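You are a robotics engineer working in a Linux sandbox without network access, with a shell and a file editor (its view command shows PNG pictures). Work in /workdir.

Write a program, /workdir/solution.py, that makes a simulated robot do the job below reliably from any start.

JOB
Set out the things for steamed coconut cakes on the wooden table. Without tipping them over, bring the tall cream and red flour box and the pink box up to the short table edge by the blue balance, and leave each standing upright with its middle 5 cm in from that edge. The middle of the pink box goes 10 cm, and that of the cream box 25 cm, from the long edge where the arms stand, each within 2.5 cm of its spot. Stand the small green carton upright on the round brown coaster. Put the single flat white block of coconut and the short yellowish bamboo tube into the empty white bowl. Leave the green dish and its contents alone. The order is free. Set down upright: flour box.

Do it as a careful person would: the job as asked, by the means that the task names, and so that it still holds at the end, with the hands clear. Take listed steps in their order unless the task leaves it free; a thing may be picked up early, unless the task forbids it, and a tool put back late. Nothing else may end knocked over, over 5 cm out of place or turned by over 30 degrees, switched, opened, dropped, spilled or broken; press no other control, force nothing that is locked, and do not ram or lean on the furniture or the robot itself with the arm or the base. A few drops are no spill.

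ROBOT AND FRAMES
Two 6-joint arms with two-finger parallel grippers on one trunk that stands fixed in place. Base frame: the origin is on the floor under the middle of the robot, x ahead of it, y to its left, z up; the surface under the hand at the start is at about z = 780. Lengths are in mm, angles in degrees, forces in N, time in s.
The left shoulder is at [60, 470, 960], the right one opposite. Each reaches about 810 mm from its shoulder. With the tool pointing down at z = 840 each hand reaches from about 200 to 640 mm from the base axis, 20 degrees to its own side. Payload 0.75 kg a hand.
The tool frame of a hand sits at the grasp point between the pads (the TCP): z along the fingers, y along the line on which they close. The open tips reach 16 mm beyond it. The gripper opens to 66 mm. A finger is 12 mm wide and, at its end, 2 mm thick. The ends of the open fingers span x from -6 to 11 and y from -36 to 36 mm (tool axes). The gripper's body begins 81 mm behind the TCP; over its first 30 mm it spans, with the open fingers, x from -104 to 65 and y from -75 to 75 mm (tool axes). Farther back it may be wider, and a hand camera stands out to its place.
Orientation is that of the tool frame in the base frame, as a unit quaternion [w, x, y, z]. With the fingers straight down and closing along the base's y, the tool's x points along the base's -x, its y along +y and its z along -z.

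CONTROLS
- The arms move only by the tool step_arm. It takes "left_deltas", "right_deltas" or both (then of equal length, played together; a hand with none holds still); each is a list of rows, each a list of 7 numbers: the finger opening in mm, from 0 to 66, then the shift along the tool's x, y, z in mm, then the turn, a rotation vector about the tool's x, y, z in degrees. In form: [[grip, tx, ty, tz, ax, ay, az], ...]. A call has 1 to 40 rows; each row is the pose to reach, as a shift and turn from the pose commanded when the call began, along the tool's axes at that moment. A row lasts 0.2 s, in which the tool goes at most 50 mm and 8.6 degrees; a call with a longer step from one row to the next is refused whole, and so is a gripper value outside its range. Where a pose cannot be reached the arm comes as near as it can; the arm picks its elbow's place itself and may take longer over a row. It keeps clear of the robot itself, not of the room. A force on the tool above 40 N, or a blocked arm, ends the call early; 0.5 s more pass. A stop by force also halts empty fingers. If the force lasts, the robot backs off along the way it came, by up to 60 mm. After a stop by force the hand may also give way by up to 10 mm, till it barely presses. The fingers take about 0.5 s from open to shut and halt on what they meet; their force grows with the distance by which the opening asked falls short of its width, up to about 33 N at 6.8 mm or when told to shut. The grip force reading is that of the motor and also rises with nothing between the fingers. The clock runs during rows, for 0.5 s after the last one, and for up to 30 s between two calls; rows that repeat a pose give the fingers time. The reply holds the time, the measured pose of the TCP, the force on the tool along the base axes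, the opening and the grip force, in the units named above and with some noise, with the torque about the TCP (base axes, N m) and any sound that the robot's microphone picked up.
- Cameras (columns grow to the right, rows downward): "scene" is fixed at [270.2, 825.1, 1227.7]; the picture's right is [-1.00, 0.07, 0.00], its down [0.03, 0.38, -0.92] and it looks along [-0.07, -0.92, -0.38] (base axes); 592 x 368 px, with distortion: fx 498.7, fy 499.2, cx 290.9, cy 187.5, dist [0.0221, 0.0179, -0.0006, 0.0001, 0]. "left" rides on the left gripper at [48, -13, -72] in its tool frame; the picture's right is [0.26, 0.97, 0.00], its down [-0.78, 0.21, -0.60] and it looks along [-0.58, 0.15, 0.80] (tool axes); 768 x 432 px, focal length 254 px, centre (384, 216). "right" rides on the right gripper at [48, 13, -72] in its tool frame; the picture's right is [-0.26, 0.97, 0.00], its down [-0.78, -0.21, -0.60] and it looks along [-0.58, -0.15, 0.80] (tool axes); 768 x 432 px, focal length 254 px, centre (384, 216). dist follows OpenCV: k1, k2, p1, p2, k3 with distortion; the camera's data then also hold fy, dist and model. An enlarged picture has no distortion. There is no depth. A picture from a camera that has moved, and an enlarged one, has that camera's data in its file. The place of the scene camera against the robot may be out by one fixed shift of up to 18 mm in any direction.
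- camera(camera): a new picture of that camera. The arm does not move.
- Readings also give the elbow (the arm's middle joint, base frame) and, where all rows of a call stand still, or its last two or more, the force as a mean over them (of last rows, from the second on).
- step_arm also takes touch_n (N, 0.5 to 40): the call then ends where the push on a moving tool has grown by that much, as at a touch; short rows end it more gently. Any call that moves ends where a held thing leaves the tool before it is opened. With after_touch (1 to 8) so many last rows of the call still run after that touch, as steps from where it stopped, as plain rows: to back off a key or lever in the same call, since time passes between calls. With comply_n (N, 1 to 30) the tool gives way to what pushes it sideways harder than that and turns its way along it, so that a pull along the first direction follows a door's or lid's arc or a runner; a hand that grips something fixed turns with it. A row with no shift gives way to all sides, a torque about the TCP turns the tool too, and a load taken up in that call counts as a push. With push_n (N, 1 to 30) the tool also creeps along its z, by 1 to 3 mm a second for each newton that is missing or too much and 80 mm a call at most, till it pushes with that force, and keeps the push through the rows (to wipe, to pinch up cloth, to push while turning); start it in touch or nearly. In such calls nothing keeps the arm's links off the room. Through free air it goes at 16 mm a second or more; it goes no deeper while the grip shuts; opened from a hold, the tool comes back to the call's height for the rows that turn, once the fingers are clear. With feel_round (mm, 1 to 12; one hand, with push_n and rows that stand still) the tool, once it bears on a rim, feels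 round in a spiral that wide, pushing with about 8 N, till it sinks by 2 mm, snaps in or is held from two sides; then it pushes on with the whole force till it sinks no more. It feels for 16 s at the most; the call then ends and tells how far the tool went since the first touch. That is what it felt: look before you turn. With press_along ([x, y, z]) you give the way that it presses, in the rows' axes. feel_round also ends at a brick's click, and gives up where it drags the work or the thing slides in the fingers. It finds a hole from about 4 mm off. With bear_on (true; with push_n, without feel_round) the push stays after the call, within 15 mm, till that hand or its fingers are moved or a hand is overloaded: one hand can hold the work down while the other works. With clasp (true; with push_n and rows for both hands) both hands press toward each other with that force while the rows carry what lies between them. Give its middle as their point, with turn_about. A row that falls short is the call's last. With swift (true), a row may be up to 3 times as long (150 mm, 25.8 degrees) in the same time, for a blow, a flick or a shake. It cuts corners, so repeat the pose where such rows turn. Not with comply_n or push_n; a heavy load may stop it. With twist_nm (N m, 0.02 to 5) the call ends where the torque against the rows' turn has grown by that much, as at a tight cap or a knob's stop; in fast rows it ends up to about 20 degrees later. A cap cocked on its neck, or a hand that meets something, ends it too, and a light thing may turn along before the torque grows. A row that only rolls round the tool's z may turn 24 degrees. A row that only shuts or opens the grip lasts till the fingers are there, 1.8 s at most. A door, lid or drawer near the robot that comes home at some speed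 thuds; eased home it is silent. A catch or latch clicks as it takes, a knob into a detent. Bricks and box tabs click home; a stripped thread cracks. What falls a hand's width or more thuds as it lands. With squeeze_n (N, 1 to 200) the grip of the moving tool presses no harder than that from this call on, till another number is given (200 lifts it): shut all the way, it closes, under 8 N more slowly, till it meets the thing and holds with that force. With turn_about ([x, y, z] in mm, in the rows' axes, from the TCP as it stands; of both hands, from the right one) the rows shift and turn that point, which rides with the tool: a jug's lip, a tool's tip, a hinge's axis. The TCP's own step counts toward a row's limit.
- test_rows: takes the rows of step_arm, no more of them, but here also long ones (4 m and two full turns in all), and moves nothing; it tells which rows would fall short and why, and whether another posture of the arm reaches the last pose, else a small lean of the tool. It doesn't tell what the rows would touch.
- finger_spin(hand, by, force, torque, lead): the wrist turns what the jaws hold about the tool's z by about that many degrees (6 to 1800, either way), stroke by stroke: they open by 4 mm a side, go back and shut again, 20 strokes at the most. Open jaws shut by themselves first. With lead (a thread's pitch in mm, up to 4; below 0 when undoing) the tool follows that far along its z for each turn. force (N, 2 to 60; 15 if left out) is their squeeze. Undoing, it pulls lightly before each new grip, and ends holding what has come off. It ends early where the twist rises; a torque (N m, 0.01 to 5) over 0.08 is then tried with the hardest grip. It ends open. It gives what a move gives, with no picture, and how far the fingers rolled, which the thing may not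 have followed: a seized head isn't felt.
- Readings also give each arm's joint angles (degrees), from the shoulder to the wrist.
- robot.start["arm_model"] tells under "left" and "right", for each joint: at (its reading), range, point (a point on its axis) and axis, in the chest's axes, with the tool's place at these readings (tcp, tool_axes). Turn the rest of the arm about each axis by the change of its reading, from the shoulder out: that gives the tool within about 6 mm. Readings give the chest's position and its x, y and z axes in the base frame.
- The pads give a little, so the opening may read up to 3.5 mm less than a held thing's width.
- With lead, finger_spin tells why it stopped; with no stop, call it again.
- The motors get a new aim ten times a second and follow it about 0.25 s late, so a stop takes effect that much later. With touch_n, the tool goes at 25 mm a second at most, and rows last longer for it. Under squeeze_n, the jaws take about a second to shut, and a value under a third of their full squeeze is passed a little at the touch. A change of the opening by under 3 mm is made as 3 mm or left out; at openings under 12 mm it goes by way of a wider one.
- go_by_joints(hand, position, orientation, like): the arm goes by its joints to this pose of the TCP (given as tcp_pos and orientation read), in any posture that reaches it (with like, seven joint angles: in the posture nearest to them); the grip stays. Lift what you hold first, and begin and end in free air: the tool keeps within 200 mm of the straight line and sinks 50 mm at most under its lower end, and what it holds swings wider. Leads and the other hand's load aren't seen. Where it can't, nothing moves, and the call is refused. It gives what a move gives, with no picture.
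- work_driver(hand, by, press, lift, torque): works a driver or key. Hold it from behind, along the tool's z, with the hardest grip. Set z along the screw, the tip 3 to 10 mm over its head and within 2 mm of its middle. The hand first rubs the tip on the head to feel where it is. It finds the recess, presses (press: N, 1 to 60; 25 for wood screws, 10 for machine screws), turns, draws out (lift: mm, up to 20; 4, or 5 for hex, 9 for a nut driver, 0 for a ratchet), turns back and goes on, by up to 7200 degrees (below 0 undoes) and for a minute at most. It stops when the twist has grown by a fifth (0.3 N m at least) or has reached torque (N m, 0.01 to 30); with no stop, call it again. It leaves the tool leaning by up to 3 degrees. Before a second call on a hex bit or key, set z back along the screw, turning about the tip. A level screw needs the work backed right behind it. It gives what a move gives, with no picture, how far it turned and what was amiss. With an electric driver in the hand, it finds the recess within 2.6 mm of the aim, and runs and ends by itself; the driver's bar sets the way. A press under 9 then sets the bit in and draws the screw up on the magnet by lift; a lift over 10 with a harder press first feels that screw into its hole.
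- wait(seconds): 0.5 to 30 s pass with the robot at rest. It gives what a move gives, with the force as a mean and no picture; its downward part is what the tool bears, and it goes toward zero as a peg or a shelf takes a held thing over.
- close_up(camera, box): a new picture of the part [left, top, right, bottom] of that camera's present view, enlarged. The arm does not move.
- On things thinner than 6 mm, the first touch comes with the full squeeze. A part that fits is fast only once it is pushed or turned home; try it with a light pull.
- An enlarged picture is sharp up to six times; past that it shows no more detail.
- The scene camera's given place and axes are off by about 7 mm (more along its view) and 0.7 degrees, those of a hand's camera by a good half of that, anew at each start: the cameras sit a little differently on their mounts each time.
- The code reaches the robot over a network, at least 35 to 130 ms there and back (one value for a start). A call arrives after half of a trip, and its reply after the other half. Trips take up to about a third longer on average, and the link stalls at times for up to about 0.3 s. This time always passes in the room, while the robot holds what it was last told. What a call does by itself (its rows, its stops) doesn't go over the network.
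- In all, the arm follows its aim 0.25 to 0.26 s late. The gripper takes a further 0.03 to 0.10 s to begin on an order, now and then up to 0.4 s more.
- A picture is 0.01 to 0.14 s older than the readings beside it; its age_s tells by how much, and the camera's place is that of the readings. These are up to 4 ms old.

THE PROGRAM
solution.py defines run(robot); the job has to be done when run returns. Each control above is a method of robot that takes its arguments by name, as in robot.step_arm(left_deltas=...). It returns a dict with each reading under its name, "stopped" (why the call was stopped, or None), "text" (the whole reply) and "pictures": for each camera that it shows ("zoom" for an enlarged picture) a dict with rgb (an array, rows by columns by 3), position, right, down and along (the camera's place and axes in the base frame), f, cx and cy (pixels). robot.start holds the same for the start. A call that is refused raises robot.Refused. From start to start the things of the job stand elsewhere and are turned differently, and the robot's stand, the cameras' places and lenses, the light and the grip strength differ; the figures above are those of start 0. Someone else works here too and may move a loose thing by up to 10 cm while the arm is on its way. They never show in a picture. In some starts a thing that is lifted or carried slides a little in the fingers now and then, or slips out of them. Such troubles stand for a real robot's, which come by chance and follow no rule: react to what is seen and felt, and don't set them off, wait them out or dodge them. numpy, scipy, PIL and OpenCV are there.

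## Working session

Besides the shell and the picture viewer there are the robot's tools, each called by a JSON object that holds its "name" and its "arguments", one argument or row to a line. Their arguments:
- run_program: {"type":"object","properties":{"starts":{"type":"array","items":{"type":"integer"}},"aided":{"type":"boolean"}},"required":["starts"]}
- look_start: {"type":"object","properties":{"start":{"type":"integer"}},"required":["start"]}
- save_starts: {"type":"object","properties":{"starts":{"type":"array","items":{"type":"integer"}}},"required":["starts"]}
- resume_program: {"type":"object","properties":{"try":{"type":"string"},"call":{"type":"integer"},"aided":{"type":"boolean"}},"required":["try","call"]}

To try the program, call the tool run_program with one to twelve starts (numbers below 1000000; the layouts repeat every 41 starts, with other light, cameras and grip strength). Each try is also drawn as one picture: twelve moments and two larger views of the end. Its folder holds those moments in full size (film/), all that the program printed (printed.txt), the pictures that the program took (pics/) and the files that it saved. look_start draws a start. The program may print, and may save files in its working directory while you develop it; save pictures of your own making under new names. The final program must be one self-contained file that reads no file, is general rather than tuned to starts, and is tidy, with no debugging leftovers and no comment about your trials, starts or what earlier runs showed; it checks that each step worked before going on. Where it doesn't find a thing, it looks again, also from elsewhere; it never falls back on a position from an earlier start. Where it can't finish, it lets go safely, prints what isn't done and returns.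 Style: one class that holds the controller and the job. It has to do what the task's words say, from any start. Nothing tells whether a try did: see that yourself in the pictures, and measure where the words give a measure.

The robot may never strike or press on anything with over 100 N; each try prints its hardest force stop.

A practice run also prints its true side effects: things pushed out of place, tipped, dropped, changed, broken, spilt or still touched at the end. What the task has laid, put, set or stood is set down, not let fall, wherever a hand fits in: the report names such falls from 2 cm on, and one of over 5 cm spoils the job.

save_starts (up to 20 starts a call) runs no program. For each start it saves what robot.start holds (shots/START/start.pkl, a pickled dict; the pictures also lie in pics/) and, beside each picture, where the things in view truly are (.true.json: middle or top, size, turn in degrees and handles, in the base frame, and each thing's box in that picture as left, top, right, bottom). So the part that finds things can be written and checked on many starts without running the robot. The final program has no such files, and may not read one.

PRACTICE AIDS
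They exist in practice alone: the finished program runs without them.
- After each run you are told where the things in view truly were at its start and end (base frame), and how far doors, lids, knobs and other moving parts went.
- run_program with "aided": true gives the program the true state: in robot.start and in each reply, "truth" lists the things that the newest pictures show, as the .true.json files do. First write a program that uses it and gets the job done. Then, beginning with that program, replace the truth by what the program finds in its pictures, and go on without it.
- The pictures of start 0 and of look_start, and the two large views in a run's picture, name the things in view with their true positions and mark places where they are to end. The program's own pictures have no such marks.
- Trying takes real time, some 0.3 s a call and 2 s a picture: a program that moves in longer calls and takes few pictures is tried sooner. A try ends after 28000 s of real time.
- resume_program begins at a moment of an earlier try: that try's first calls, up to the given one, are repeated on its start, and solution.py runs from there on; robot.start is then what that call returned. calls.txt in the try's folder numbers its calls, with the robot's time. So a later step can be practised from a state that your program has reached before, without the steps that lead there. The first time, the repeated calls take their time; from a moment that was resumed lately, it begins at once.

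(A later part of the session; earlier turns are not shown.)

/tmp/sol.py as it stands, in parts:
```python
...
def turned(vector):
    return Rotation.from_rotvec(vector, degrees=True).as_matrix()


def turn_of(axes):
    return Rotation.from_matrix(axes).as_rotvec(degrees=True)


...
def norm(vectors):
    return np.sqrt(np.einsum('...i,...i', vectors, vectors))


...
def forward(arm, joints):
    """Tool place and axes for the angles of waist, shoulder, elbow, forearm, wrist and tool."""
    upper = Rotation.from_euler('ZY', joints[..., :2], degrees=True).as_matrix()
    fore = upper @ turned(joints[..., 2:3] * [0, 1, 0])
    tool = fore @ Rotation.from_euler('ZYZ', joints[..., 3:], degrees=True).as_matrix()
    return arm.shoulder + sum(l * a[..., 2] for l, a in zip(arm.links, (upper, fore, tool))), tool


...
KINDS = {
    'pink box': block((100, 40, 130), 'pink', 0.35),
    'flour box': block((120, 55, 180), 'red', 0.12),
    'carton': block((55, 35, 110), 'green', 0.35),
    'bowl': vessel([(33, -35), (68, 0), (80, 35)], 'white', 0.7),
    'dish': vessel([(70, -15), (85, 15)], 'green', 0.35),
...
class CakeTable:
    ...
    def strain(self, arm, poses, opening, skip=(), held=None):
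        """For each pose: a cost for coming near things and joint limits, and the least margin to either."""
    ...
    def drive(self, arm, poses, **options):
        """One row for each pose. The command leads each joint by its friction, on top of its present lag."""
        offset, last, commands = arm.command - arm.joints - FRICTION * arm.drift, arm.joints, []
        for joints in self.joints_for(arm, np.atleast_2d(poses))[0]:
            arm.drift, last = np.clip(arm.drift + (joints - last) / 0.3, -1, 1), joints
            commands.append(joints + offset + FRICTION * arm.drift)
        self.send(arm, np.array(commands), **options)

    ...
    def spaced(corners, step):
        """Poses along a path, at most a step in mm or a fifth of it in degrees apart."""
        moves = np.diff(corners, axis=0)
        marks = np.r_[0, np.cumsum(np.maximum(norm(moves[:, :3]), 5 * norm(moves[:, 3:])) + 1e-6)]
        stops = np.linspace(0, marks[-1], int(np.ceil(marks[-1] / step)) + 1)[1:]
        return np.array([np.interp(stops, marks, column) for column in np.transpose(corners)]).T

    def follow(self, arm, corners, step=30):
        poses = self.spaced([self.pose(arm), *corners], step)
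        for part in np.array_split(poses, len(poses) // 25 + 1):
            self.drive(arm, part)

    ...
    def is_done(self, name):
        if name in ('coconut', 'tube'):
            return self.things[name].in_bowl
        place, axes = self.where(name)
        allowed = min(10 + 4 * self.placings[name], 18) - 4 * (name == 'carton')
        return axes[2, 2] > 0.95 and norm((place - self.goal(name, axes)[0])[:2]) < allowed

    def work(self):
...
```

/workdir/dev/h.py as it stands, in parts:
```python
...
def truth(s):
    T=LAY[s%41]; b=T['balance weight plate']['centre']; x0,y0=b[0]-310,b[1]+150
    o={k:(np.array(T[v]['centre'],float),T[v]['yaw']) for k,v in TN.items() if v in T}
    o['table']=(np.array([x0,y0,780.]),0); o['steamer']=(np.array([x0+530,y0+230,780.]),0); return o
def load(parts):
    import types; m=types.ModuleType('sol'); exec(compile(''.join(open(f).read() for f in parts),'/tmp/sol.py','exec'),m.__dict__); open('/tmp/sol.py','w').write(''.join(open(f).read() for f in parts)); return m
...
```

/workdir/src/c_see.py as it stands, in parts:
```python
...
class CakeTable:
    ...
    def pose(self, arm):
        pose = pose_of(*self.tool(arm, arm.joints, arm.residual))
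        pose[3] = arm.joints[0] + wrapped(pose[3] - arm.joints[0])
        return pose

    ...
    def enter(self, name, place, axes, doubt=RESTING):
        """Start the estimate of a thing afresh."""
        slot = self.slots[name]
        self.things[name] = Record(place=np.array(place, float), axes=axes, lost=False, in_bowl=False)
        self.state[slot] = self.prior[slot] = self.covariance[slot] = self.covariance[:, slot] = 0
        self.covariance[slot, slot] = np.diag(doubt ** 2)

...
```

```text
8 t 13 | pink 0,0 .95 | flou 1,-0 .83 | cart 1,-1 .85 | bowl -0,0 .92 | dish 0,0 .85 | tray -0,-1 .95 | stea 0,0 .79 | tabl 1,2 .93 | tube 1,0 .83 | coco -1,-0 .78 | coas -1,1 .88
9 t 12 | pink 3,0 .92 | flou 4,0 .90 | cart 3,2 .89 | bowl 4,2 .92 | dish 3,2 .89 | tray 3,2 .97 | stea 5,1 .84 | tabl 3,2 .90 | tube 4,2 .91 | coco 3,2 .79 | coas 3,2 .88
11 t 13 | pink 1,0 .96 | flou 2,-1 .89 | cart 1,1 .86 | bowl 2,2 .93 | dish 0,0 .90 | tray 0,0 .95 | stea 3,1 .83 | tabl -1,1 .92 | tube 1,1 .87 | coco -0,2 .78 | coas 1,1 .86
14 t 13 | pink -3,-2 .95 | flou -2,-2 .66 | cart -2,-1 .92 | bowl -1,0 .92 | dish 0,0 .83 | tray -5,1 .95 | stea 1,-1 .82 | tabl -3,-1 .84 | tube -4,1 .88 | coco -1,2 .78 | coas -3,-1 .89
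18 t 12 | pink -2,6 .95 | flou -1,7 .91 | cart -2,7 .91 | bowl -2,7 .94 | dish -4,6 .86 | tray 0,0 .94 | stea 1,7 .85 | tabl -2,7 .71 | tube -2,7 .85 | coco -2,6 .81 | coas -0,7 .86
26 t 13 | pink 2,-1 .86 | flou 2,-1 .89 | cart 2,0 .89 | bowl 2,0 .90 | dish 0,0 .86 | tray 2,0 .98 | stea 3,-0 .84 | tabl 1,2 .81 | tube 2,1 .89 | coco 1,0 .78 | coas 2,0 .88
25 t 14 | pink -2,3 .93 | flour MISSING | cart -3,5 .87 | bowl -1,5 .92 | dish 0,0 .88 | tray 0,0 .96 | stea -1,4 .86 | tabl -2,3 .68 | tube -2,5 .88 | coco -0,5 .83 | coas -3,4 .86
```

```bash
cd /workdir; cat > dev/t_plan.py <<'E'
import sys; sys.path.insert(0,'dev')
from h import *
S=load(sorted(glob.glob('src/*.py'))); S.camera_mount=lambda v,o:(v.eye,v.axes)
class Fake(S.CakeTable):
    def survey(self):
        T=truth(self.st); x0,y0=T['table'][0][:2]; b=T['bowl'][0]
        T.setdefault('dish',(np.array([x0+410,b[1]+130,795]) if b[0]<x0+280 else np.array([x0+410,b[1]+170,795]),0)); T.setdefault('tray',(np.array([x0+170,max(b[1]+330,T['coconut'][0][1]+170),795]),0))
        for n,(p,y) in T.items(): self.enter(n,p,S.turned(S.UP*y*(not S.KINDS[n].round)))
        for a in self.arms: self.follow(a,[a.home])
    def look(self,arm,watch=None): self.looks+=1; return []
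    def send(self,arm,cmds,**k):
        P,R=S.forward(arm,np.r_[[arm.command],cmds]); assert len(cmds)<=40 and S.norm(np.diff(P,axis=0)).max()<50 and S.norm(S.turn_of(R[1:]@R[:-1].transpose(0,2,1))).max()<8.6,'row'
        arm.command=cmds[-1]; arm.joints=cmds[-1]-S.FRICTION*arm.drift; self.t+=len(cmds)*.2+.5
        arm.opening=arm.grip or self.w
        if arm.held and arm.held.name in('pink box','flour box','carton'): self.top=max(self.top,P[:,2].max()-self.z0)
    def lower(self,arm,put): self.drive(arm,self.spaced([self.pose(arm),put],10))
    def pick(self,way):
        self.w=way.width; self.top=0; self.z0=way.grasp[2]; super().pick(way)
    def place(self,way):
        super().place(way); m=min(self.strain(way.arm,np.array([way.put]),way.width+14,(way.name,))[1])
        self.log+=f' | {way.name[:4]}{"" if way.base else "*"} {way.arm.name[0]} t{way.grasp[4]:.0f} c{way.cost:.0f}'+(' wide' if way.width>50 and way.name=='carton' else '')+(f' h{self.top:.0f}' if self.top>35 else '')+(f' m{m:.0f}' if m<8 else '')
def one(st):
    t0=time.time(); c=Fake(S.Record(start=pickle.load(open(f'shots/{st}/start.pkl','rb')))); c.st=st; c.log=''; c.t=c.looks=0
    c.work(); print(st,f'{time.time()-t0:.0f}s sim{c.t:.0f} L{c.looks}',c.log,[n for n in S.SQUEEZE if not c.is_done(n)] or '',flush=True)
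if __name__=='__main__':
    from multiprocessing import Pool
    Pool(2).map(one,[int(a) for a in sys.argv[1:]] or range(41),1)
E
timeout 560 python3 dev/t_plan.py 0 1 2 3 2>&1 | tail -20
```

```text
0 15s sim85 L22  | pink r t-5 c2 | flou r t25 c6 | cart r t0 c2 | coco l t-15 c27 m3 ['tube']
2 16s sim88 L22  | pink r t0 c0 | flou r t5 c4 | cart r t5 c14 wide | coco r t-15 c33 m3 ['tube']
1 37s sim96 L25  | pink r t10 c0 | flou r t0 c4 | cart r t15 c2 | tube* r t5 c2 | coco r t-10 c31 m2 ['tube']
3 14s sim86 L21  | pink r t0 c0 | flou r t15 c5 | cart r t50 c9 h37 | coco l t-15 c29 m3 ['tube']
```

```bash
cd /workdir; wc src/*.py; cat src/a_base.py src/b_shapes.py
```

```text
   81   413  3186 src/a_base.py
  277  2149 15801 src/b_shapes.py
  319  2022 18007 src/c_see.py
  225  1644 13228 src/d_plan.py
  209   994  9677 src/e_act.py
 1111  7222 59899 total
"""Sets out the things for steamed coconut cakes.

The hand cameras fit the outlines of known shapes to picture edges. One filter holds the places
of the things together with the errors of the arms. Lengths are in mm and angles in degrees.
A hand pose is (x, y, z, heading, tilt): the fingers always close along a level line.
"""
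import itertools
from types import SimpleNamespace as Record

import cv2
import numpy as np
from scipy.spatial import ConvexHull
from scipy.spatial.transform import Rotation

TABLE_Z = 780.0
OPEN = 66.0
UP = np.array([0.0, 0.0, 1.0])
DOWNWARD = np.diag([-1.0, 1.0, -1.0])


# ---------------------------------------------------------------- geometry

def turned(vector):
    return Rotation.from_rotvec(vector, degrees=True).as_matrix()


def turn_of(axes):
    return Rotation.from_matrix(axes).as_rotvec(degrees=True)


def wrapped(angle, period=360):
    return (angle + period / 2) % period - period / 2


def norm(vectors):
    return np.sqrt(np.einsum('...i,...i', vectors, vectors))


def grid(*ranges):
    return np.stack(np.meshgrid(*ranges, indexing='ij'), -1).reshape(-1, len(ranges))


def frames(poses):
    """Tool places and axes of hand poses."""
    axes = Rotation.from_euler('ZY', poses[..., 3:] * [1, -1], degrees=True).as_matrix()
    return poses[..., :3], axes @ DOWNWARD


def pose_of(place, axes):
    heading = np.arctan2(-axes[0, 1], axes[1, 1])
    ahead = axes[0, 2] * np.cos(heading) + axes[1, 2] * np.sin(heading)
    return np.r_[place, np.degrees([heading, np.arctan2(ahead, -axes[2, 2])])]


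def forward(arm, joints):
    """Tool place and axes for the angles of waist, shoulder, elbow, forearm, wrist and tool."""
    upper = Rotation.from_euler('ZY', joints[..., :2], degrees=True).as_matrix()
    fore = upper @ turned(joints[..., 2:3] * [0, 1, 0])
    tool = fore @ Rotation.from_euler('ZYZ', joints[..., 3:], degrees=True).as_matrix()
    return arm.shoulder + sum(l * a[..., 2] for l, a in zip(arm.links, (upper, fore, tool))), tool


def inverse(arm, place, axes):
    """Elbow-up joint angles for tool frames, with the places of elbow and wrist."""
    first, second, third = arm.links
    along, across = axes[..., 2], axes[..., 1]
    wrist = place - third * along
    x, y, z = np.moveaxis(wrist - arm.shoulder, -1, 0)
    waist = np.arctan2(y, x)
    cosine = (x * x + y * y + z * z - first ** 2 - second ** 2) / (2 * first * second)
    bend = np.arccos(np.clip(cosine, -1, 1))
    lean = np.arctan2(np.hypot(x, y), z) - np.arctan2(second * np.sin(bend), first + second * np.cos(bend))
    upper, fore = (np.stack([np.sin(a) * np.cos(waist), np.sin(a) * np.sin(waist), np.cos(a)], -1)
                   for a in (lean, lean + bend))
    side = np.stack([-np.sin(waist), np.cos(waist), 0 * waist], -1)
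    hinge = np.cross(fore, along)
    roll = np.arctan2((side * along).sum(-1), (np.cross(side, fore) * along).sum(-1))
    pitch = np.arctan2(norm(hinge), (fore * along).sum(-1))
    twist = np.arctan2((np.cross(hinge, across) * along).sum(-1), (hinge * across).sum(-1))
    joints = np.degrees(np.stack([waist, lean, bend, roll, pitch, twist], -1))
    return joints, arm.shoulder + first * upper, wrist


def cuboid(length, width, height, middle=(0, 0, 0)):
    return grid(*[(-0.5, 0.5)] * 3) * [length, width, height] + middle


def lathe(profile, sides=32):
    """Corners of a round body from (radius, height) pairs."""
    angle = np.arange(sides) * 2 * np.pi / sides
    return np.vstack([np.c_[r * np.cos(angle), r * np.sin(angle), np.full(sides, z)] for r, z in profile])


def shape(parts, step, keep=None):
    """Bounding planes, edge samples and inner points of one or more convex parts."""
    planes, samples = [], []
    for corners in parts:
        hull = ConvexHull(corners)
        planes.append(np.unique(hull.equations.round(5) + 0.0, axis=0).astype(np.float32))
        for face, (triangle, neighbours) in enumerate(zip(hull.simplices, hull.neighbors)):
            for k, other in enumerate(neighbours):
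                one, two = hull.equations[[face, other], :3]
                if other > face and one @ two < 0.99999:
                    start, end = corners[np.delete(triangle, k)]
                    count = max(1, round(norm(end - start) / step))
                    samples += [(start + (end - start) * (i + 0.5) / count, (end - start) / count, one, two)
                                for i in range(count)]
    samples = np.array([s for s in samples if keep is None or keep(*s[0])], np.float32)
    point, stretch, one, two = samples.transpose(1, 0, 2)
    return Record(planes=planes, point=point, stretch=stretch, one=one, two=two, sharp=(one * two).sum(1) < 0.7)


def block(size, colour, share):
    """A kind of thing has a telling colour, which fills at least a certain share of its picture."""
    return Record(size=np.array(size, float), round=False, colour=colour, share=share, room=[((0, 0, 0), size)],
                  coarse=shape([cuboid(*size)], size[0] / 4), fine=shape([cuboid(*size)], size[0] / 16))


def vessel(profile, colour, share, sides=32, heap=0):
    width, height = 2 * max(r for r, _ in profile), 2 * profile[-1][1]
    return Record(size=np.array([width, width, height], float), round=True, colour=colour, share=share,
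                  room=[((0, 0, heap / 2), (width, height + heap))],
                  coarse=shape([lathe(profile, 16 + sides // 4)], 25), fine=shape([lathe(profile, sides)], 8))


def fixture(parts, keep, colour, room):
    return Record(size=np.zeros(3), round=True, colour=colour, share=0.5, room=room,
                  coarse=shape(parts, 25, keep), fine=shape(parts, 10, keep))


# In the order in which they are sought. The room that a thing takes is a list of middles and sizes:
# of a box (three numbers) or of a drum (two). The table's origin is its corner by the balance,
# and the room that it takes is the balance's; the steamer's origin is the foot of its axis.
BOWL_WALL = np.array([(0, -31), (33, -31), (64, 0), (77, 32)])
KINDS = {
    'pink box': block((100, 40, 130), 'pink', 0.35),
    'flour box': block((120, 55, 180), 'red', 0.12),
    'carton': block((55, 35, 110), 'green', 0.35),
    'bowl': vessel([(33, -35), (68, 0), (80, 35)], 'white', 0.7),
    'dish': vessel([(70, -15), (85, 15)], 'green', 0.35),
    'tray': vessel([(95, -15), (110, 15)], 'white', 0.3, heap=12),
    'steamer': fixture([cuboid(196, 253, 2, (0, 0, 1)), lathe([(129, 143), (129, 400)], 48)],
                       lambda x, y, z: 1.9 < z < 2.1 and x < 0 or 140 < z < 300, None,
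                       [((0, 0, 300), (262, 320)), ((0, 0, 350), (70, 370, 50)), ((0, 0, 75), (120, 194, 150))]),
    'table': fixture([cuboid(850, 1500, 20, (425, 750, -10))], lambda x, y, z: z > -0.1 and x < 800 and y < 900,
                     'wood', [((520, -250, 0), (640, 410, 260))]),
    'tube': vessel([(20, -35), (20, 35)], 'yellow', 0.4, 24),
    'coconut': block((60, 40, 16), 'white', 0.7),
    'coaster': vessel([(42, -3), (42, 3)], 'wood', 0.8),
}
FIXED = ('table', 'steamer')
BOWL_FLOOR = 8.0
ROBOT_ROOM = (0, 0, 634), (352, 1300, 400)

# One finger, from the plane of its tip outward, in tool axes.
FINGER_TIP = np.array([[7.9, 0, 17], [-1.1, 0, 17], [7.9, 0.7, 17], [-1.1, 0.7, 17], [16.5, 3.4, -24.5],
                       [16.7, 17.5, -24.5], [-16.6, 4, -24.5], [-16.6, 17.5, -24.5]])
FINGER_ROOT = np.array([[x, y, z] for x, z in ((19, -35.5), (24, -42.5), (25, -48.5), (23, -53.5), (20, -57.5),
                                               (20, -69.5), (-22, -69.5), (-26, -49.5), (-17, -24.5), (16, -24.5))
                        for y in (4, 25 if z < -30 else 18)])
FINGERS = {side: Record(tip=shape([FINGER_TIP * [1, side, 1]], 2, lambda x, y, z: z > -22),
                        whole=shape([FINGER_TIP * [1, side, 1], FINGER_ROOT * [1, side, 1]], 100))
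           for side in (-1, 1)}

# Balls (x, y, z, radius) that fill a finger and the rest of the hand.
FINGER_BALLS = np.array([(3.5, 1, 13, 4.5), (2.5, 3, 3, 7), (-3, 6, -10, 8), (5, 6, -10, 8), (-8, 10, -25, 10),
                         (8, 10, -25, 10), (-11, 13, -47, 15), (11, 13, -47, 15)])
HAND_BALLS = np.array([(0, y, -80, 22) for y in (-56, -28, 0, 28, 56)] + [(48, y, -76, 13) for y in (-13, 13)]
                      + [(42, 0, -100, 26), (-45, 0, -100, 28), (-80, 0, -98, 30), (0, 0, -115, 42),
                         (0, 0, -158, 42), (0, 0, -200, 44)])


def box_distance(points, middle, size):
    """Signed distance to a box or, where the size has two numbers, to a drum."""
    x, y, z = np.moveaxis(points - np.float32(middle), -1, 0)
    beyond = [abs(a) - length / 2 for a, length in zip((x, y, z) if len(size) == 3 else (np.hypot(x, y), z), size)]
    return np.sqrt(sum(np.maximum(b, 0) ** 2 for b in beyond)) + np.minimum(np.max(beyond, 0), 0)


def bowl_distance(points):
    flat = np.stack([norm(points[..., :2]), points[..., 2]], -1)[..., None, :] - BOWL_WALL[:-1]
    wall = np.diff(BOWL_WALL, axis=0)
    return norm(flat - ((flat * wall).sum(-1) / (wall ** 2).sum(1)).clip(0, 1)[..., None] * wall).min(-1) - 3.5


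def skin(size, step=28):
    """Points on the edges of a box."""
    points = grid(*[np.linspace(-0.5, 0.5, int(np.ceil(length / step)) + 1) for length in size])
    return points[(abs(points) == 0.5).sum(1) > 1] * size


# ---------------------------------------------------------------- pictures

CELL = 4            # pixels to a cell of the depth maps
WAYS = 8            # bins of edge direction
FAR = 1e4           # depth where nothing is in the way


def prepared(picture):
    """A picture in the forms that the fits use, with the distance to the next edge of each direction."""
    rgb = picture['rgb'].astype(np.float32)
    lab = cv2.cvtColor(cv2.GaussianBlur(rgb / 255, (0, 0), 0.8), cv2.COLOR_RGB2Lab)
    dx, dy = cv2.Sobel(lab, -1, 1, 0, scale=1 / 8), cv2.Sobel(lab, -1, 0, 1, scale=1 / 8)
    xx, xy, yy = (cv2.GaussianBlur((a * b).sum(2), (0, 0), 0.8) for a, b in ((dx, dx), (dx, dy), (dy, dy)))
    way = np.arctan2(2 * xy, xx - yy) / 2
    strength = np.sqrt(np.hypot(xx - yy, 2 * xy)) * 100
    edges = cv2.Canny(*((strength * f(way)).astype(np.int16) for f in (np.cos, np.sin)), 150, 220, L2gradient=True)
    gaps = [cv2.distanceTransform(1 - ((edges > 0) & (abs(wrapped(way - k * np.pi / WAYS, np.pi)) < 0.36))
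                                  .astype(np.uint8), cv2.DIST_L2, 3) for k in range(WAYS)]
    logs = np.log(cv2.GaussianBlur(rgb, (0, 0), 1) + 8)
    height, width = way.shape
    middle = np.array([picture['cx'], picture['cy']]) - 0.5
    cells = (grid(np.arange(height // CELL), np.arange(width // CELL))[:, ::-1] + 0.5) * CELL - 0.5
    rays = np.c_[(cells - middle) / picture['f'], np.ones(len(cells))].astype(np.float32)
    return Record(lab=lab, gaps=np.array(gaps), tint=logs[..., ::2] - logs[..., 1:2], f=picture['f'], middle=middle,
                  limit=np.array([width, height]) - 1, rays=rays.reshape(height // CELL, width // CELL, 3),
                  eye=np.array(picture['position']), axes=np.array([picture[k] for k in ('right', 'down', 'along')]).T)


def colours(view, wood):
    """Colour masks, judged against the table's wood so that the camera's cast drops out."""
    red, blue = np.moveaxis(view.tint - wood, -1, 0)
    pink = (red > -0.05) & (blue > 0.33)
    return {'wood': (abs(red) < 0.16) & (abs(blue + red) < 0.2), 'pink': pink, 'red': (red > 0.18) & ~pink,
            'green': red < -0.55, 'white': (red < -0.12) & (red > -0.5) & (blue > 0.17),
            'yellow': (red < 0.06) & (red > -0.4) & (blue + 1.2 * red < -0.11)}


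def pixels(view, seen):
    """Pixels of points that are given in the camera's axes."""
    return seen[..., :2] / np.maximum(seen[..., 2:], 1) * view.f + view.middle


def indices(view, spots):
    column, row = np.moveaxis(np.rint(spots.clip(0, view.limit)).astype(int), -1, 0)
    return row, column


def depth_map(view, body, place, axes):
    eye = ((view.eye - place) @ axes).astype(np.float32)
    rays = view.rays @ (view.axes.T @ axes).astype(np.float32)
    depth = np.full(rays.shape[:2], FAR, np.float32)
    for planes in body.planes:
        slope = np.tensordot(planes[:, :3], rays, (1, 2))
        reach = -(planes[:, :3] @ eye + planes[:, 3])[:, None, None] / np.where(slope == 0, 1e-9, slope)
        enter, leave = np.where(slope < 0, reach, 0).max(0), np.where(slope >= 0, reach, np.inf).min(0)
        depth = np.minimum(depth, np.where(enter < leave, enter, FAR))
    return cv2.erode(depth, np.ones((3, 3)))


def outline(view, body, places, axes, cover=None):
    """The edge samples of a body as a view shows them, for each of several places."""
    rays = body.point - ((view.eye - places) @ axes).astype(np.float32)[..., None, :]
    to_view = (axes.T @ view.axes).astype(np.float32)
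    one, two = ((rays * normal).sum(-1) < 0 for normal in (body.one, body.two))
    outward = np.cross(body.stretch, rays)
    outward *= np.sign((outward * (body.one + body.two)).sum(-1, keepdims=True))
    seen, normal = rays @ to_view, (outward @ to_view)[..., :2]
    depth, spots, span = np.maximum(seen[..., 2], 1), pixels(view, seen), norm(normal) + 1e-6
    weight = ((one != two) + 0.4 * (one & two & body.sharp)) * span / norm(rays)
    shown = (depth > 15) & (spots > 3).all(-1) & (spots < view.limit - 3).all(-1)
    if cover is not None:
        row, column = indices(view, spots)
        shown &= cover[row // CELL, column // CELL] > depth - 6
    return Record(seen=seen, spots=spots, normal=normal / span[..., None], scale=view.f / depth,
                  rim=one != two, weight=weight * shown, total=weight.sum(-1))


def edge_hits(view, line, tolerance):
    """How well each sample of an outline meets a picture edge of its own direction."""
    way = np.rint(np.arctan2(line.normal[..., 1], line.normal[..., 0]) * WAYS / np.pi).astype(int) % WAYS
    return np.exp(-0.5 * (view.gaps[(way, *indices(view, line.spots))] / tolerance) ** 2)


def likeness(view, kind, body, places, axes, cover, slack, tinted=True):
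    """For each place: the share of the thing's outline in sight, and how well edges and colour agree with it."""
    line = outline(view, body, places, axes, cover)
    shown = line.weight.sum(-1) + 1e-6
    agreement = (line.weight * edge_hits(view, line, 1.2 + slack * line.scale)).sum(-1) / shown
    if tinted and kind.colour:
        mask, weight = view.colours[kind.colour], line.weight * line.rim
        shift = line.normal * (2 + (4 + slack) * line.scale[..., None])
        inner, outer = ((weight * mask[indices(view, line.spots + way * shift)]).sum(-1) / (weight.sum(-1) + 1e-6)
                        for way in (-1, 1))
        agreement *= 0.3 + 0.7 * np.minimum(1, inner / kind.share)
        if kind.colour != 'wood':
            agreement *= 1 - 0.6 * np.maximum(0, outer - 0.3)
    return shown / (line.total + 1e-6), agreement


def edge_offsets(view, spots, normals, spread):
    """Distance along each normal to the likeliest edge, and how distinct that edge is."""
    steps = np.arange(-int(3 * spread.max()) - 3, int(3 * spread.max()) + 4)
    across = spots[:, None] + normals[:, None] * steps[:, None]
    profile = sum(cv2.remap(view.lab, (across + side * normals[:, None, ::-1] * [1, -1]).astype(np.float32), None,
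                            cv2.INTER_LINEAR, borderMode=cv2.BORDER_REPLICATE) for side in (-1.5, 0, 1.5)) / 3
    slope = norm(profile[:, 2:] - profile[:, :-2]) / 2
    before, here, after = slope[:, :-2], slope[:, 1:-1], slope[:, 2:]
    distinct = ((here >= before) & (here > after)) * here ** 2 / (here ** 2 + 16)
    best = np.arange(len(spots)), (distinct * np.exp(-0.5 * (steps[2:-2] / (1.5 * spread[:, None])) ** 2)).argmax(1)
    fraction = 0.5 * (before - after)[best] / np.minimum((before - 2 * here + after)[best], -1e-6)
    return steps[2:-2][best[1]] + fraction.clip(-1, 1), distinct[best]


def edge_terms(view, line, blur):
    """For the samples in sight: places, gradients and edge offsets (all in mm), tolerances and weights."""
    shown = line.weight > 0
    seen, normal, scale, weight = line.seen[shown], line.normal[shown], line.scale[shown], line.weight[shown]
    spread = np.minimum(0.6 + blur * scale, 14)
    offset, distinct = edge_offsets(view, line.spots[shown], normal, spread)
    gradient = np.c_[normal, -(normal * seen[:, :2]).sum(1) / seen[:, 2]] @ view.axes.T
    weight = weight * min(1 / 12, 20 / weight.sum()) * distinct
    return view.eye + seen @ view.axes.T, gradient, offset / scale, spread / scale, weight


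def robust_step(slopes, offsets, tolerances, weights, information, pull):
    """One Gauss-Newton step with a prior, in which outliers lose their weight."""
    step = np.zeros(len(pull))
    for _ in range(4):
        weight = weights / (1 + ((offsets - slopes @ step) / (1.2 * tolerances)) ** 2) ** 2 / tolerances ** 2
        total = slopes.T @ (slopes * weight[:, None]) + information
        step = np.linalg.solve(total, slopes.T @ (weight * offsets) + information @ pull)
    return step, total


def camera_mount(view, opening):
    """The true place and axes of a hand camera in tool axes, from the outlines of its fingers."""
    def tips(shift=0):
        for side, finger in FINGERS.items():
            line = outline(view, finger.tip, np.array([0, side * opening / 2, 0]) - shift, np.eye(3))
            line.weight *= line.rim
            yield line

    eye, axes = view.eye, view.axes
    shifts = grid(np.arange(-11, 12), np.arange(-11, 12), np.arange(-14, 15, 2)) @ axes.T
    score = np.concatenate([sum((line.weight * edge_hits(view, line, 2.0)).sum(-1) / line.total for line in tips(part))
                            for part in np.array_split(shifts, 16)])
    error = np.r_[shifts[score.argmax()], 0, 0, 0]
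    for blur in (0.6, 0.6, 0.3, 0.2, 0.2, 0.2):
        view.eye, view.axes = eye + error[:3], turned(error[3:]) @ axes
        terms = [edge_terms(view, line, blur) for line in tips()]
        points, gradient, offsets, tolerances, weights = map(np.concatenate, zip(*terms))
        slopes = -np.c_[gradient, np.radians(np.cross(points - view.eye, gradient))]
        information = np.diag(np.repeat([5.0, 0.4], 3) ** -2)
        error += robust_step(slopes, offsets, tolerances, 2 * weights, information, -error)[0]
    return eye + error[:3], turned(error[3:]) @ axes


def straight_lines(view):
    """Normals of the planes through the camera and the straight edges of the room, with weights."""
    grey = (view.lab[..., 0] * 2.55).clip(0, 255).astype(np.uint8)
    ends = cv2.createLineSegmentDetector().detect(grey)[0].reshape(-1, 2, 2)
    length = norm(ends[:, 0] - ends[:, 1])
    row, column = indices(view, ends.mean(1))
    keep = (length > 14) & (view.own[row // CELL, column // CELL] == FAR)
    rays = np.dstack([(ends[keep] - view.middle) / view.f, np.ones((keep.sum(), 2))])
    normals = np.cross(rays[:, 0], rays[:, 1])
    return normals / norm(normals)[:, None], np.minimum(length[keep], 100) / 100
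```

```bash
cd /workdir; cat src/c_see.py
```

```text
# ---------------------------------------------------------------- the job

# Standard deviations for the filter.
ARM_DOUBT = np.array([0.8, 0.7, 0.7, 3, 3, 3, 7, 5, 4, 1, 1, 1])  # joint offsets, shift of the foot, turn of the tool
TIP_DOUBT = 4.0                                                   # what these add up to at the fingertips
VIEW_DOUBT = np.array([1.2, 1.2, 1.2, 0.3, 0.3, 0.3])             # what they leave open in one picture
RESTING = np.array([6, 6, 0.3, 0.2, 0.2, 6])                      # a thing just found on a level support

FRICTION = np.array([0.15, 0.62, 0.4, 0.1, 0.28, 0.18])           # how far each joint trails its command
SURVEY = {'left': [(350, 80, 1100, -35, 15), (250, 70, 1110, -15, -2), (300, 270, 1130, -15, 22),
                   (230, 340, 1120, 0, -3)],
          'right': [(340, -130, 1110, 15, 20), (250, -130, 1120, 15, -2), (340, -320, 1140, 15, 20),
                    (230, -360, 1130, 5, -6)]}
CARRY = 24.0                                                      # things travel this far above the table
BOX_SPOTS = {'pink box': (100, 50), 'flour box': (250, 50)}       # from the table's corner
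SQUEEZE = {'pink box': 28, 'flour box': 32, 'carton': 20, 'coconut': 14, 'tube': 14}


class CakeTable:
    """Controller and job. A step that fails raises RuntimeError, and the job plans anew from what it sees."""

    def __init__(self, robot):
        self.robot = robot
        self.random = np.random.default_rng(0)
        self.things = {}
        self.slots = {name: slice(24 + 6 * i, 30 + 6 * i) for i, name in enumerate(KINDS)}
        self.state = np.zeros(24 + 6 * len(KINDS))
        self.prior = self.state.copy()
        self.covariance = np.diag(np.r_[ARM_DOUBT, ARM_DOUBT, np.tile(RESTING, len(KINDS))] ** 2)
        self.false_alarms = dict.fromkeys(KINDS, 0)
        self.placings = dict.fromkeys(SQUEEZE, 0)
        self.arms = [self.new_arm('left', 0), self.new_arm('right', 12)]

    def new_arm(self, name, slot):
        start = self.robot.start
        model = start['arm_model'][name]
        points = np.array(model['point'] + [model['tcp']]) + start['chest position']
        arm = Record(name=name, slot=slice(slot, slot + 12), shoulder=points[1], drift=np.zeros(6), held=None,
                     links=norm(np.diff(points[1::2], axis=0)), residual=np.zeros(6), grip=OPEN, wood=None, way_out=0,
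                     home=np.array(SURVEY[name][-1], float))
        self.read(arm, start)
        arm.command = arm.joints
        place, axes = forward(arm, arm.joints)
        view = prepared(start['pictures'][name])
        view.eye, view.axes = (view.eye - place) @ axes, axes.T @ view.axes
        arm.mount = camera_mount(view, arm.opening)
        slopes = self.tool_slopes(arm, arm.joints)[:3] / TIP_DOUBT
        self.covariance[arm.slot, arm.slot] = np.linalg.inv(np.diag(ARM_DOUBT ** -2) + slopes.T @ slopes)
        return arm

    def read(self, arm, reply):
        w, x, y, z = reply[arm.name + '_orientation']
        axes = Rotation.from_quat([x, y, z, w]).as_matrix()
        arm.joints = inverse(arm, np.array(reply[arm.name + '_tcp_pos']), axes)[0]
        arm.opening = reply[arm.name + '_gripper_width']

    # ------------------------------------------------------------ estimates

    def tool(self, arm, joints, residual=np.zeros(6), change=0):
        """Where the tool truly is at these joint readings."""
        error = self.state[arm.slot] + change
        place, axes = forward(arm, joints + error[..., :6])
        return place + error[..., 6:9] + residual[:3], turned(residual[3:]) @ axes @ turned(error[..., 9:])

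    def tool_slopes(self, arm, joints):
        """How the tool shifts and turns with each of the arm's errors."""
        places, axes = self.tool(arm, joints, change=np.r_[np.zeros((1, 12)), np.eye(12) / 100])
        return np.c_[places[1:] - places[0], turn_of(axes[1:] @ axes[0].T)].T * 100

    def joints_for(self, arm, poses):
        """The joint readings at which the tool truly has these poses, with the places of elbow and wrist."""
        error, (place, axes) = self.state[arm.slot], frames(poses)
        joints, elbow, wrist = inverse(arm, place - error[6:9] - arm.residual[:3],
                                       turned(-arm.residual[3:]) @ axes @ turned(-error[9:]))
        return joints - error[:6], elbow, wrist

    def pose(self, arm):
        pose = pose_of(*self.tool(arm, arm.joints, arm.residual))
        pose[3] = arm.joints[0] + wrapped(pose[3] - arm.joints[0])
        return pose

    def where(self, name):
        """The middle and the axes of a thing."""
        for arm in self.arms:
            if arm.held and arm.held.name == name:
                place, axes = self.tool(arm, arm.joints, arm.residual)
                return place + axes @ arm.held.place, axes @ arm.held.axes
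        thing, change = self.things[name], self.state[self.slots[name]]
        return thing.place + change[:3], turned(change[3:]) @ thing.axes

    def enter(self, name, place, axes, doubt=RESTING):
        """Start the estimate of a thing afresh."""
        slot = self.slots[name]
        self.things[name] = Record(place=np.array(place, float), axes=axes, lost=False, in_bowl=False)
        self.state[slot] = self.prior[slot] = self.covariance[slot] = self.covariance[:, slot] = 0
        self.covariance[slot, slot] = np.diag(doubt ** 2)

    def settled(self):
        """The things that stand free at a known place."""
        held = [arm.held.name for arm in self.arms if arm.held]
        return [name for name, thing in self.things.items() if not (thing.lost or thing.in_bowl or name in held)]

    def support(self, name, places):
        """The height of what a thing would stand on at these places."""
        height = np.full(places.shape[:-1], TABLE_Z)
        for base, guests, radius, rise in (('coaster', ('carton',), 42, 6), ('bowl', ('coconut', 'tube'), 35, BOWL_FLOOR)):
            if name in guests and base in self.things:
                height += rise * (norm(places[..., :2] - self.where(base)[0][:2]) < radius)
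        return height

    # ------------------------------------------------------------ seeing

    def aim(self, view):
        """Put a view's camera where the present estimate has it."""
        view.tool, axes = self.tool(view.arm, view.joints, view.error)
        view.eye, view.axes = view.tool + axes @ view.arm.mount[0], axes @ view.arm.mount[1]
        return axes

    def snap(self, arm):
        """A new picture, with the parts of it that the fingers hide."""
        self.read(arm, self.robot.wait(seconds=0.5))
        view = prepared(self.robot.camera(camera=arm.name)['pictures'][arm.name])
        view.arm, view.joints, view.error, view.lines, view.depths = arm, arm.joints, np.zeros(6), None, {}
        axes = self.aim(view)
        view.own = np.min([depth_map(view, finger.whole, view.tool + axes[:, 1] * side * arm.opening / 2, axes)
                           for side, finger in FINGERS.items()], 0)
        if arm.wood is not None:
            view.colours = colours(view, arm.wood)
        arm.view = view
        return view

    def cover(self, view, name):
        """The depth map of all that may hide this thing."""
        maps = [view.own]
        for other, thing in self.things.items():
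            if other not in (name, 'table') and not thing.lost:
                place, axes = self.where(other)
                if other not in view.depths or norm(view.depths[other][0] - place + view.eye) > 2:
                    view.depths[other] = place - view.eye, depth_map(view, KINDS[other].coarse, place, axes)
                maps.append(view.depths[other][1])
        return np.min(maps, 0)

    def adjust(self, views, blurs, final=False):
        """Fit arms and things to the edges in the views. A final fit becomes the prior of later ones."""
        count = len(self.state)
        total = information = np.diag(np.r_[np.ones(count), np.tile(VIEW_DOUBT, len(views))] ** -2)
        information[:count, :count] = np.linalg.inv(self.covariance)
        for blur in blurs:
            terms = [(np.zeros((1, len(information))), [0], [1], [0])]
            for i, view in enumerate(views):
                self.aim(view)
                moves = np.zeros((6, len(information)))
                moves[:, view.arm.slot] = self.tool_slopes(view.arm, view.joints)
                moves[:, count + 6 * i:count + 6 * i + 6] = np.eye(6)
                if view.lines:
                    normals = view.lines[0] @ view.axes.T
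                    nearest = np.eye(3)[abs(normals).argmin(1)]
                    terms.append((np.cross(normals, nearest) @ moves[3:], -np.degrees((normals * nearest).sum(1)),
                                  np.full(len(normals), 0.35 + 0.1 * blur), view.lines[1] / 4))
                for name in self.settled():
                    place, axes = self.where(name)
                    line = outline(view, KINDS[name].fine, place, axes, self.cover(view, name))
                    if line.weight.any():
                        points, gradient, *rest = edge_terms(view, line, blur)
                        slopes = -np.c_[gradient, np.radians(np.cross(points - view.tool, gradient))] @ moves
                        slopes[:, self.slots[name]] = np.c_[gradient, np.radians(np.cross(points - place, gradient))]
                        terms.append((slopes, *rest))
            pull = np.r_[self.prior - self.state, -np.ravel([view.error for view in views])]
            step, total = robust_step(*map(np.concatenate, zip(*terms)), information, pull)
            self.state += step[:count]
            for view, change in zip(views, step[count:].reshape(-1, 6)):
                view.error += change
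                self.aim(view)
        if final:
            self.prior, self.covariance = self.state.copy(), np.linalg.inv(total)[:count, :count]

    def agreement(self, views, name, place, axes, tinted=True):
        """How much of a thing at this place the views would show in all, and how well they agree with it."""
        shown, fit = np.array([likeness(view, KINDS[name], KINDS[name].fine, place, axes, self.cover(view, name),
                                        1.2, tinted) for view in views]).T
        return shown.sum(), shown @ fit / shown.sum()

    def region(self, name):
        """A grid of the places where a thing may be."""
        low, high = {'table': ((100, -650), (400, -150)), 'steamer': ((550, -450), (950, 250))}.get(
            name, ((180, -520), (780, 600)))
        if name in self.things:
            low, high = self.where(name)[0][:2] + [[-130], [135]]
        return grid(np.arange(low[0], high[0], 10), np.arange(low[1], high[1], 10), [TABLE_Z])

    def search(self, views, name):
        """The place and axes with which a standing thing agrees best with the views."""
        kind, places = KINDS[name], self.region(name)
        covers = [self.cover(view, name) for view in views]

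        def scores(places, yaw, slack):
            places[:, 2] = self.support(name, places) + kind.size[2] / 2
            return sum(shown * (fit - 0.3) for shown, fit in (
                likeness(view, kind, kind.coarse, places, turned(UP * yaw), cover, slack)
                for view, cover in zip(views, covers)))

        def refined(place, yaw, step):
            near = place + grid(*[np.arange(-3, 4) * step] * 2, [0])
            yaws = [0] if kind.round else yaw + np.arange(-2, 3) * 1.5 * step
            score = np.array([scores(near, yaw, 0.4 + 0.6 * step) for yaw in yaws])
            turn, spot = np.unravel_index(score.argmax(), score.shape)
            return score.max(), near[spot], yaws[turn]

        if kind.colour not in (None, 'wood'):
            inner = grid(*[(-0.3, 0, 0.3)] * 2, (-0.4, -0.15, 0.15, 0.4)) * kind.size[[1, 1, 2]]
            points = places[:, None] + np.r_[inner, lathe([(kind.size[0] / 2 + 18, 0)], 12)] + UP * kind.size[2] / 2
            votes = 0
            for view, cover in zip(views, covers):
                seen = (points - view.eye) @ view.axes
                spots = pixels(view, seen)
                row, column = indices(view, spots)
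                hits = view.colours[kind.colour][row, column] & (cover[row // CELL, column // CELL] > seen[..., 2] - 20)
                hits &= ((spots > 0) & (spots < view.limit)).all(-1)
                votes += np.minimum(hits[:, :len(inner)].mean(1), kind.share + 0.2) - 0.4 * hits[:, len(inner):].mean(1)
            places = places[np.argsort(-votes)[:1500 if kind.round else 300]]
        yaws = [0] if kind.round else np.arange(0, 180, 15)
        score, found = np.array([scores(places, yaw, 5) for yaw in yaws]), []
        for _ in range(4):
            turn, spot = np.unravel_index(score.argmax(), score.shape)
            found.append(refined(places[spot], yaws[turn], 3))
            score[:, norm(places - places[spot]) < 15] = -np.inf
        _, place, yaw = refined(*max(found, key=lambda entry: entry[0])[1:], 1)
        return place, turned(UP * yaw)

    def find(self, views, name, least=0.52):
        """Enter a thing where the views show it, if they do."""
        place, axes = self.search(views, name)
        shown, fit = self.agreement(views, name, place, axes)
        if shown > min(0.9, 0.35 * len(views)) and fit > least:
            self.enter(name, place, axes)
            return True
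        return False

    def level(self, arm, views):
        """A first estimate of an arm's error from the square lines of the room, and its camera's tint of wood."""
        turns = grid(*[np.arange(-10, 10.5, 1.0)] * 3)
        score, axes = 0, turned(turns).astype(np.float32)
        for view in views:
            view.lines = straight_lines(view)
            normals = (view.lines[0] @ arm.mount[1].T).astype(np.float32)
            miss = abs((self.aim(view).astype(np.float32) @ axes) @ normals.T).min(1)
            score = score + np.exp(-0.5 * (miss / 0.018) ** 2) @ view.lines[1]
        self.state[arm.slot][9:] = turns[(score * np.exp(-(turns ** 2).sum(1) / 800)).argmax()]
        tints = np.vstack([view.tint[::CELL, ::CELL][view.own == FAR] for view in views])
        arm.wood = np.median(tints[(tints[:, 0] > 0.15) & (tints[:, 1] < -0.25)], 0)
        for view in views:
            view.colours = colours(view, arm.wood)

    def map_table(self, views):
        for arm in self.arms:
            self.level(arm, [view for view in views if view.arm is arm])
        self.adjust(views, (8, 8, 5, 3, 2))
        for least in (0.52, 0.4, 0.52):
            for name in KINDS:
                if name not in self.things and self.find(views, name, least):
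                    self.adjust(views, (3, 1.5))
            for name in self.settled():
                if self.agreement(views, name, *self.where(name))[1] < 0.52:
                    del self.things[name]
        self.adjust(views, (1.5, 0.8, 0.5, 0.5), final=True)

    def look(self, arm, watch=None):
        """Take a picture and bring the estimates up to date. Tells which things are not where they were."""
        view = self.snap(arm)
        before = {name: self.where(name) for name in self.settled() if name not in FIXED}
        if watch in before:
            slot = self.slots[watch]
            self.covariance[slot, slot] += np.diag((RESTING * [0.4, 0.4, 0, 0, 0, 0.4]) ** 2)
        self.adjust([view], (2.5, 1.5))
        for name in before:
            shown, fit = self.agreement([view], name, *self.where(name), tinted=False)
            if shown > 0.25 and fit < (0.85 if name == watch else 0.6):
                if not self.find([view], name, max(0.55, fit + 0.15)):
                    self.things[name].lost = fit < 0.35 and shown > 0.25 * (1 + self.false_alarms[name])
        self.adjust([view], (2, 1, 0.5, 0.5), final=True)
        arm.residual = view.error
        return [name for name, (place, axes) in before.items() if self.things[name].lost
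                or norm(self.where(name)[0] - place) > 8
                or not KINDS[name].round and abs(self.where(name)[1][:, 0] @ axes[:, 1]) > 0.17]

    def viewpoint(self, arm, places, worth):
        """The pose from which a hand sees the most of these places past its fingers, and how much that is."""
        reach = 480 if 'steamer' in self.things else 370
        poses = self.random.uniform((220, -480, 1040, -70, -10), (reach, 480, 1150, 70, 40), (500, 5))
        poses = poses[self.strain(arm, poses, OPEN)[0] < 1]
        tool, axes = frames(poses)
        seen = (places - (tool + axes @ arm.mount[0])[:, None]) @ (axes @ arm.mount[1])
        gain = (self.in_sight(arm.view, seen, arm.view.own) * np.minimum(1, 400 / norm(seen)) ** 2) @ worth
        return gain.max(), poses[gain.argmax()]

    @staticmethod
    def in_sight(view, seen, cover):
        spots = pixels(view, seen)
        row, column = indices(view, spots)
        return ((spots > 15) & (spots < view.limit - 15)).all(-1) & (cover[row // CELL, column // CELL] > seen[..., 2])

    def look_for(self, name, views=()):
        """Look from one place after another, at what has been seen least, till the thing turns up."""
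        views, places = list(views), self.region(name)[::7] + UP * KINDS[name].size[2] / 2
        former = self.where(name)[0] if name in self.things else None
        for _ in range(4):
            worth = 0.25 ** sum((self.in_sight(view, (places - view.eye) @ view.axes, self.cover(view, name))
                                 for view in views), np.zeros(len(places)))
            _, pose, arm = max(((*self.viewpoint(arm, places, worth), arm) for arm in self.arms), key=lambda v: v[0])
            self.make_way(arm)
            self.follow(arm, self.route(arm, self.pose(arm), pose)[1])
            self.look(arm)
            views.append(arm.view)
            if self.find(views, name):
                self.false_alarms[name] += former is not None and norm(self.where(name)[0] - former) < 8
                return True
        return False
```

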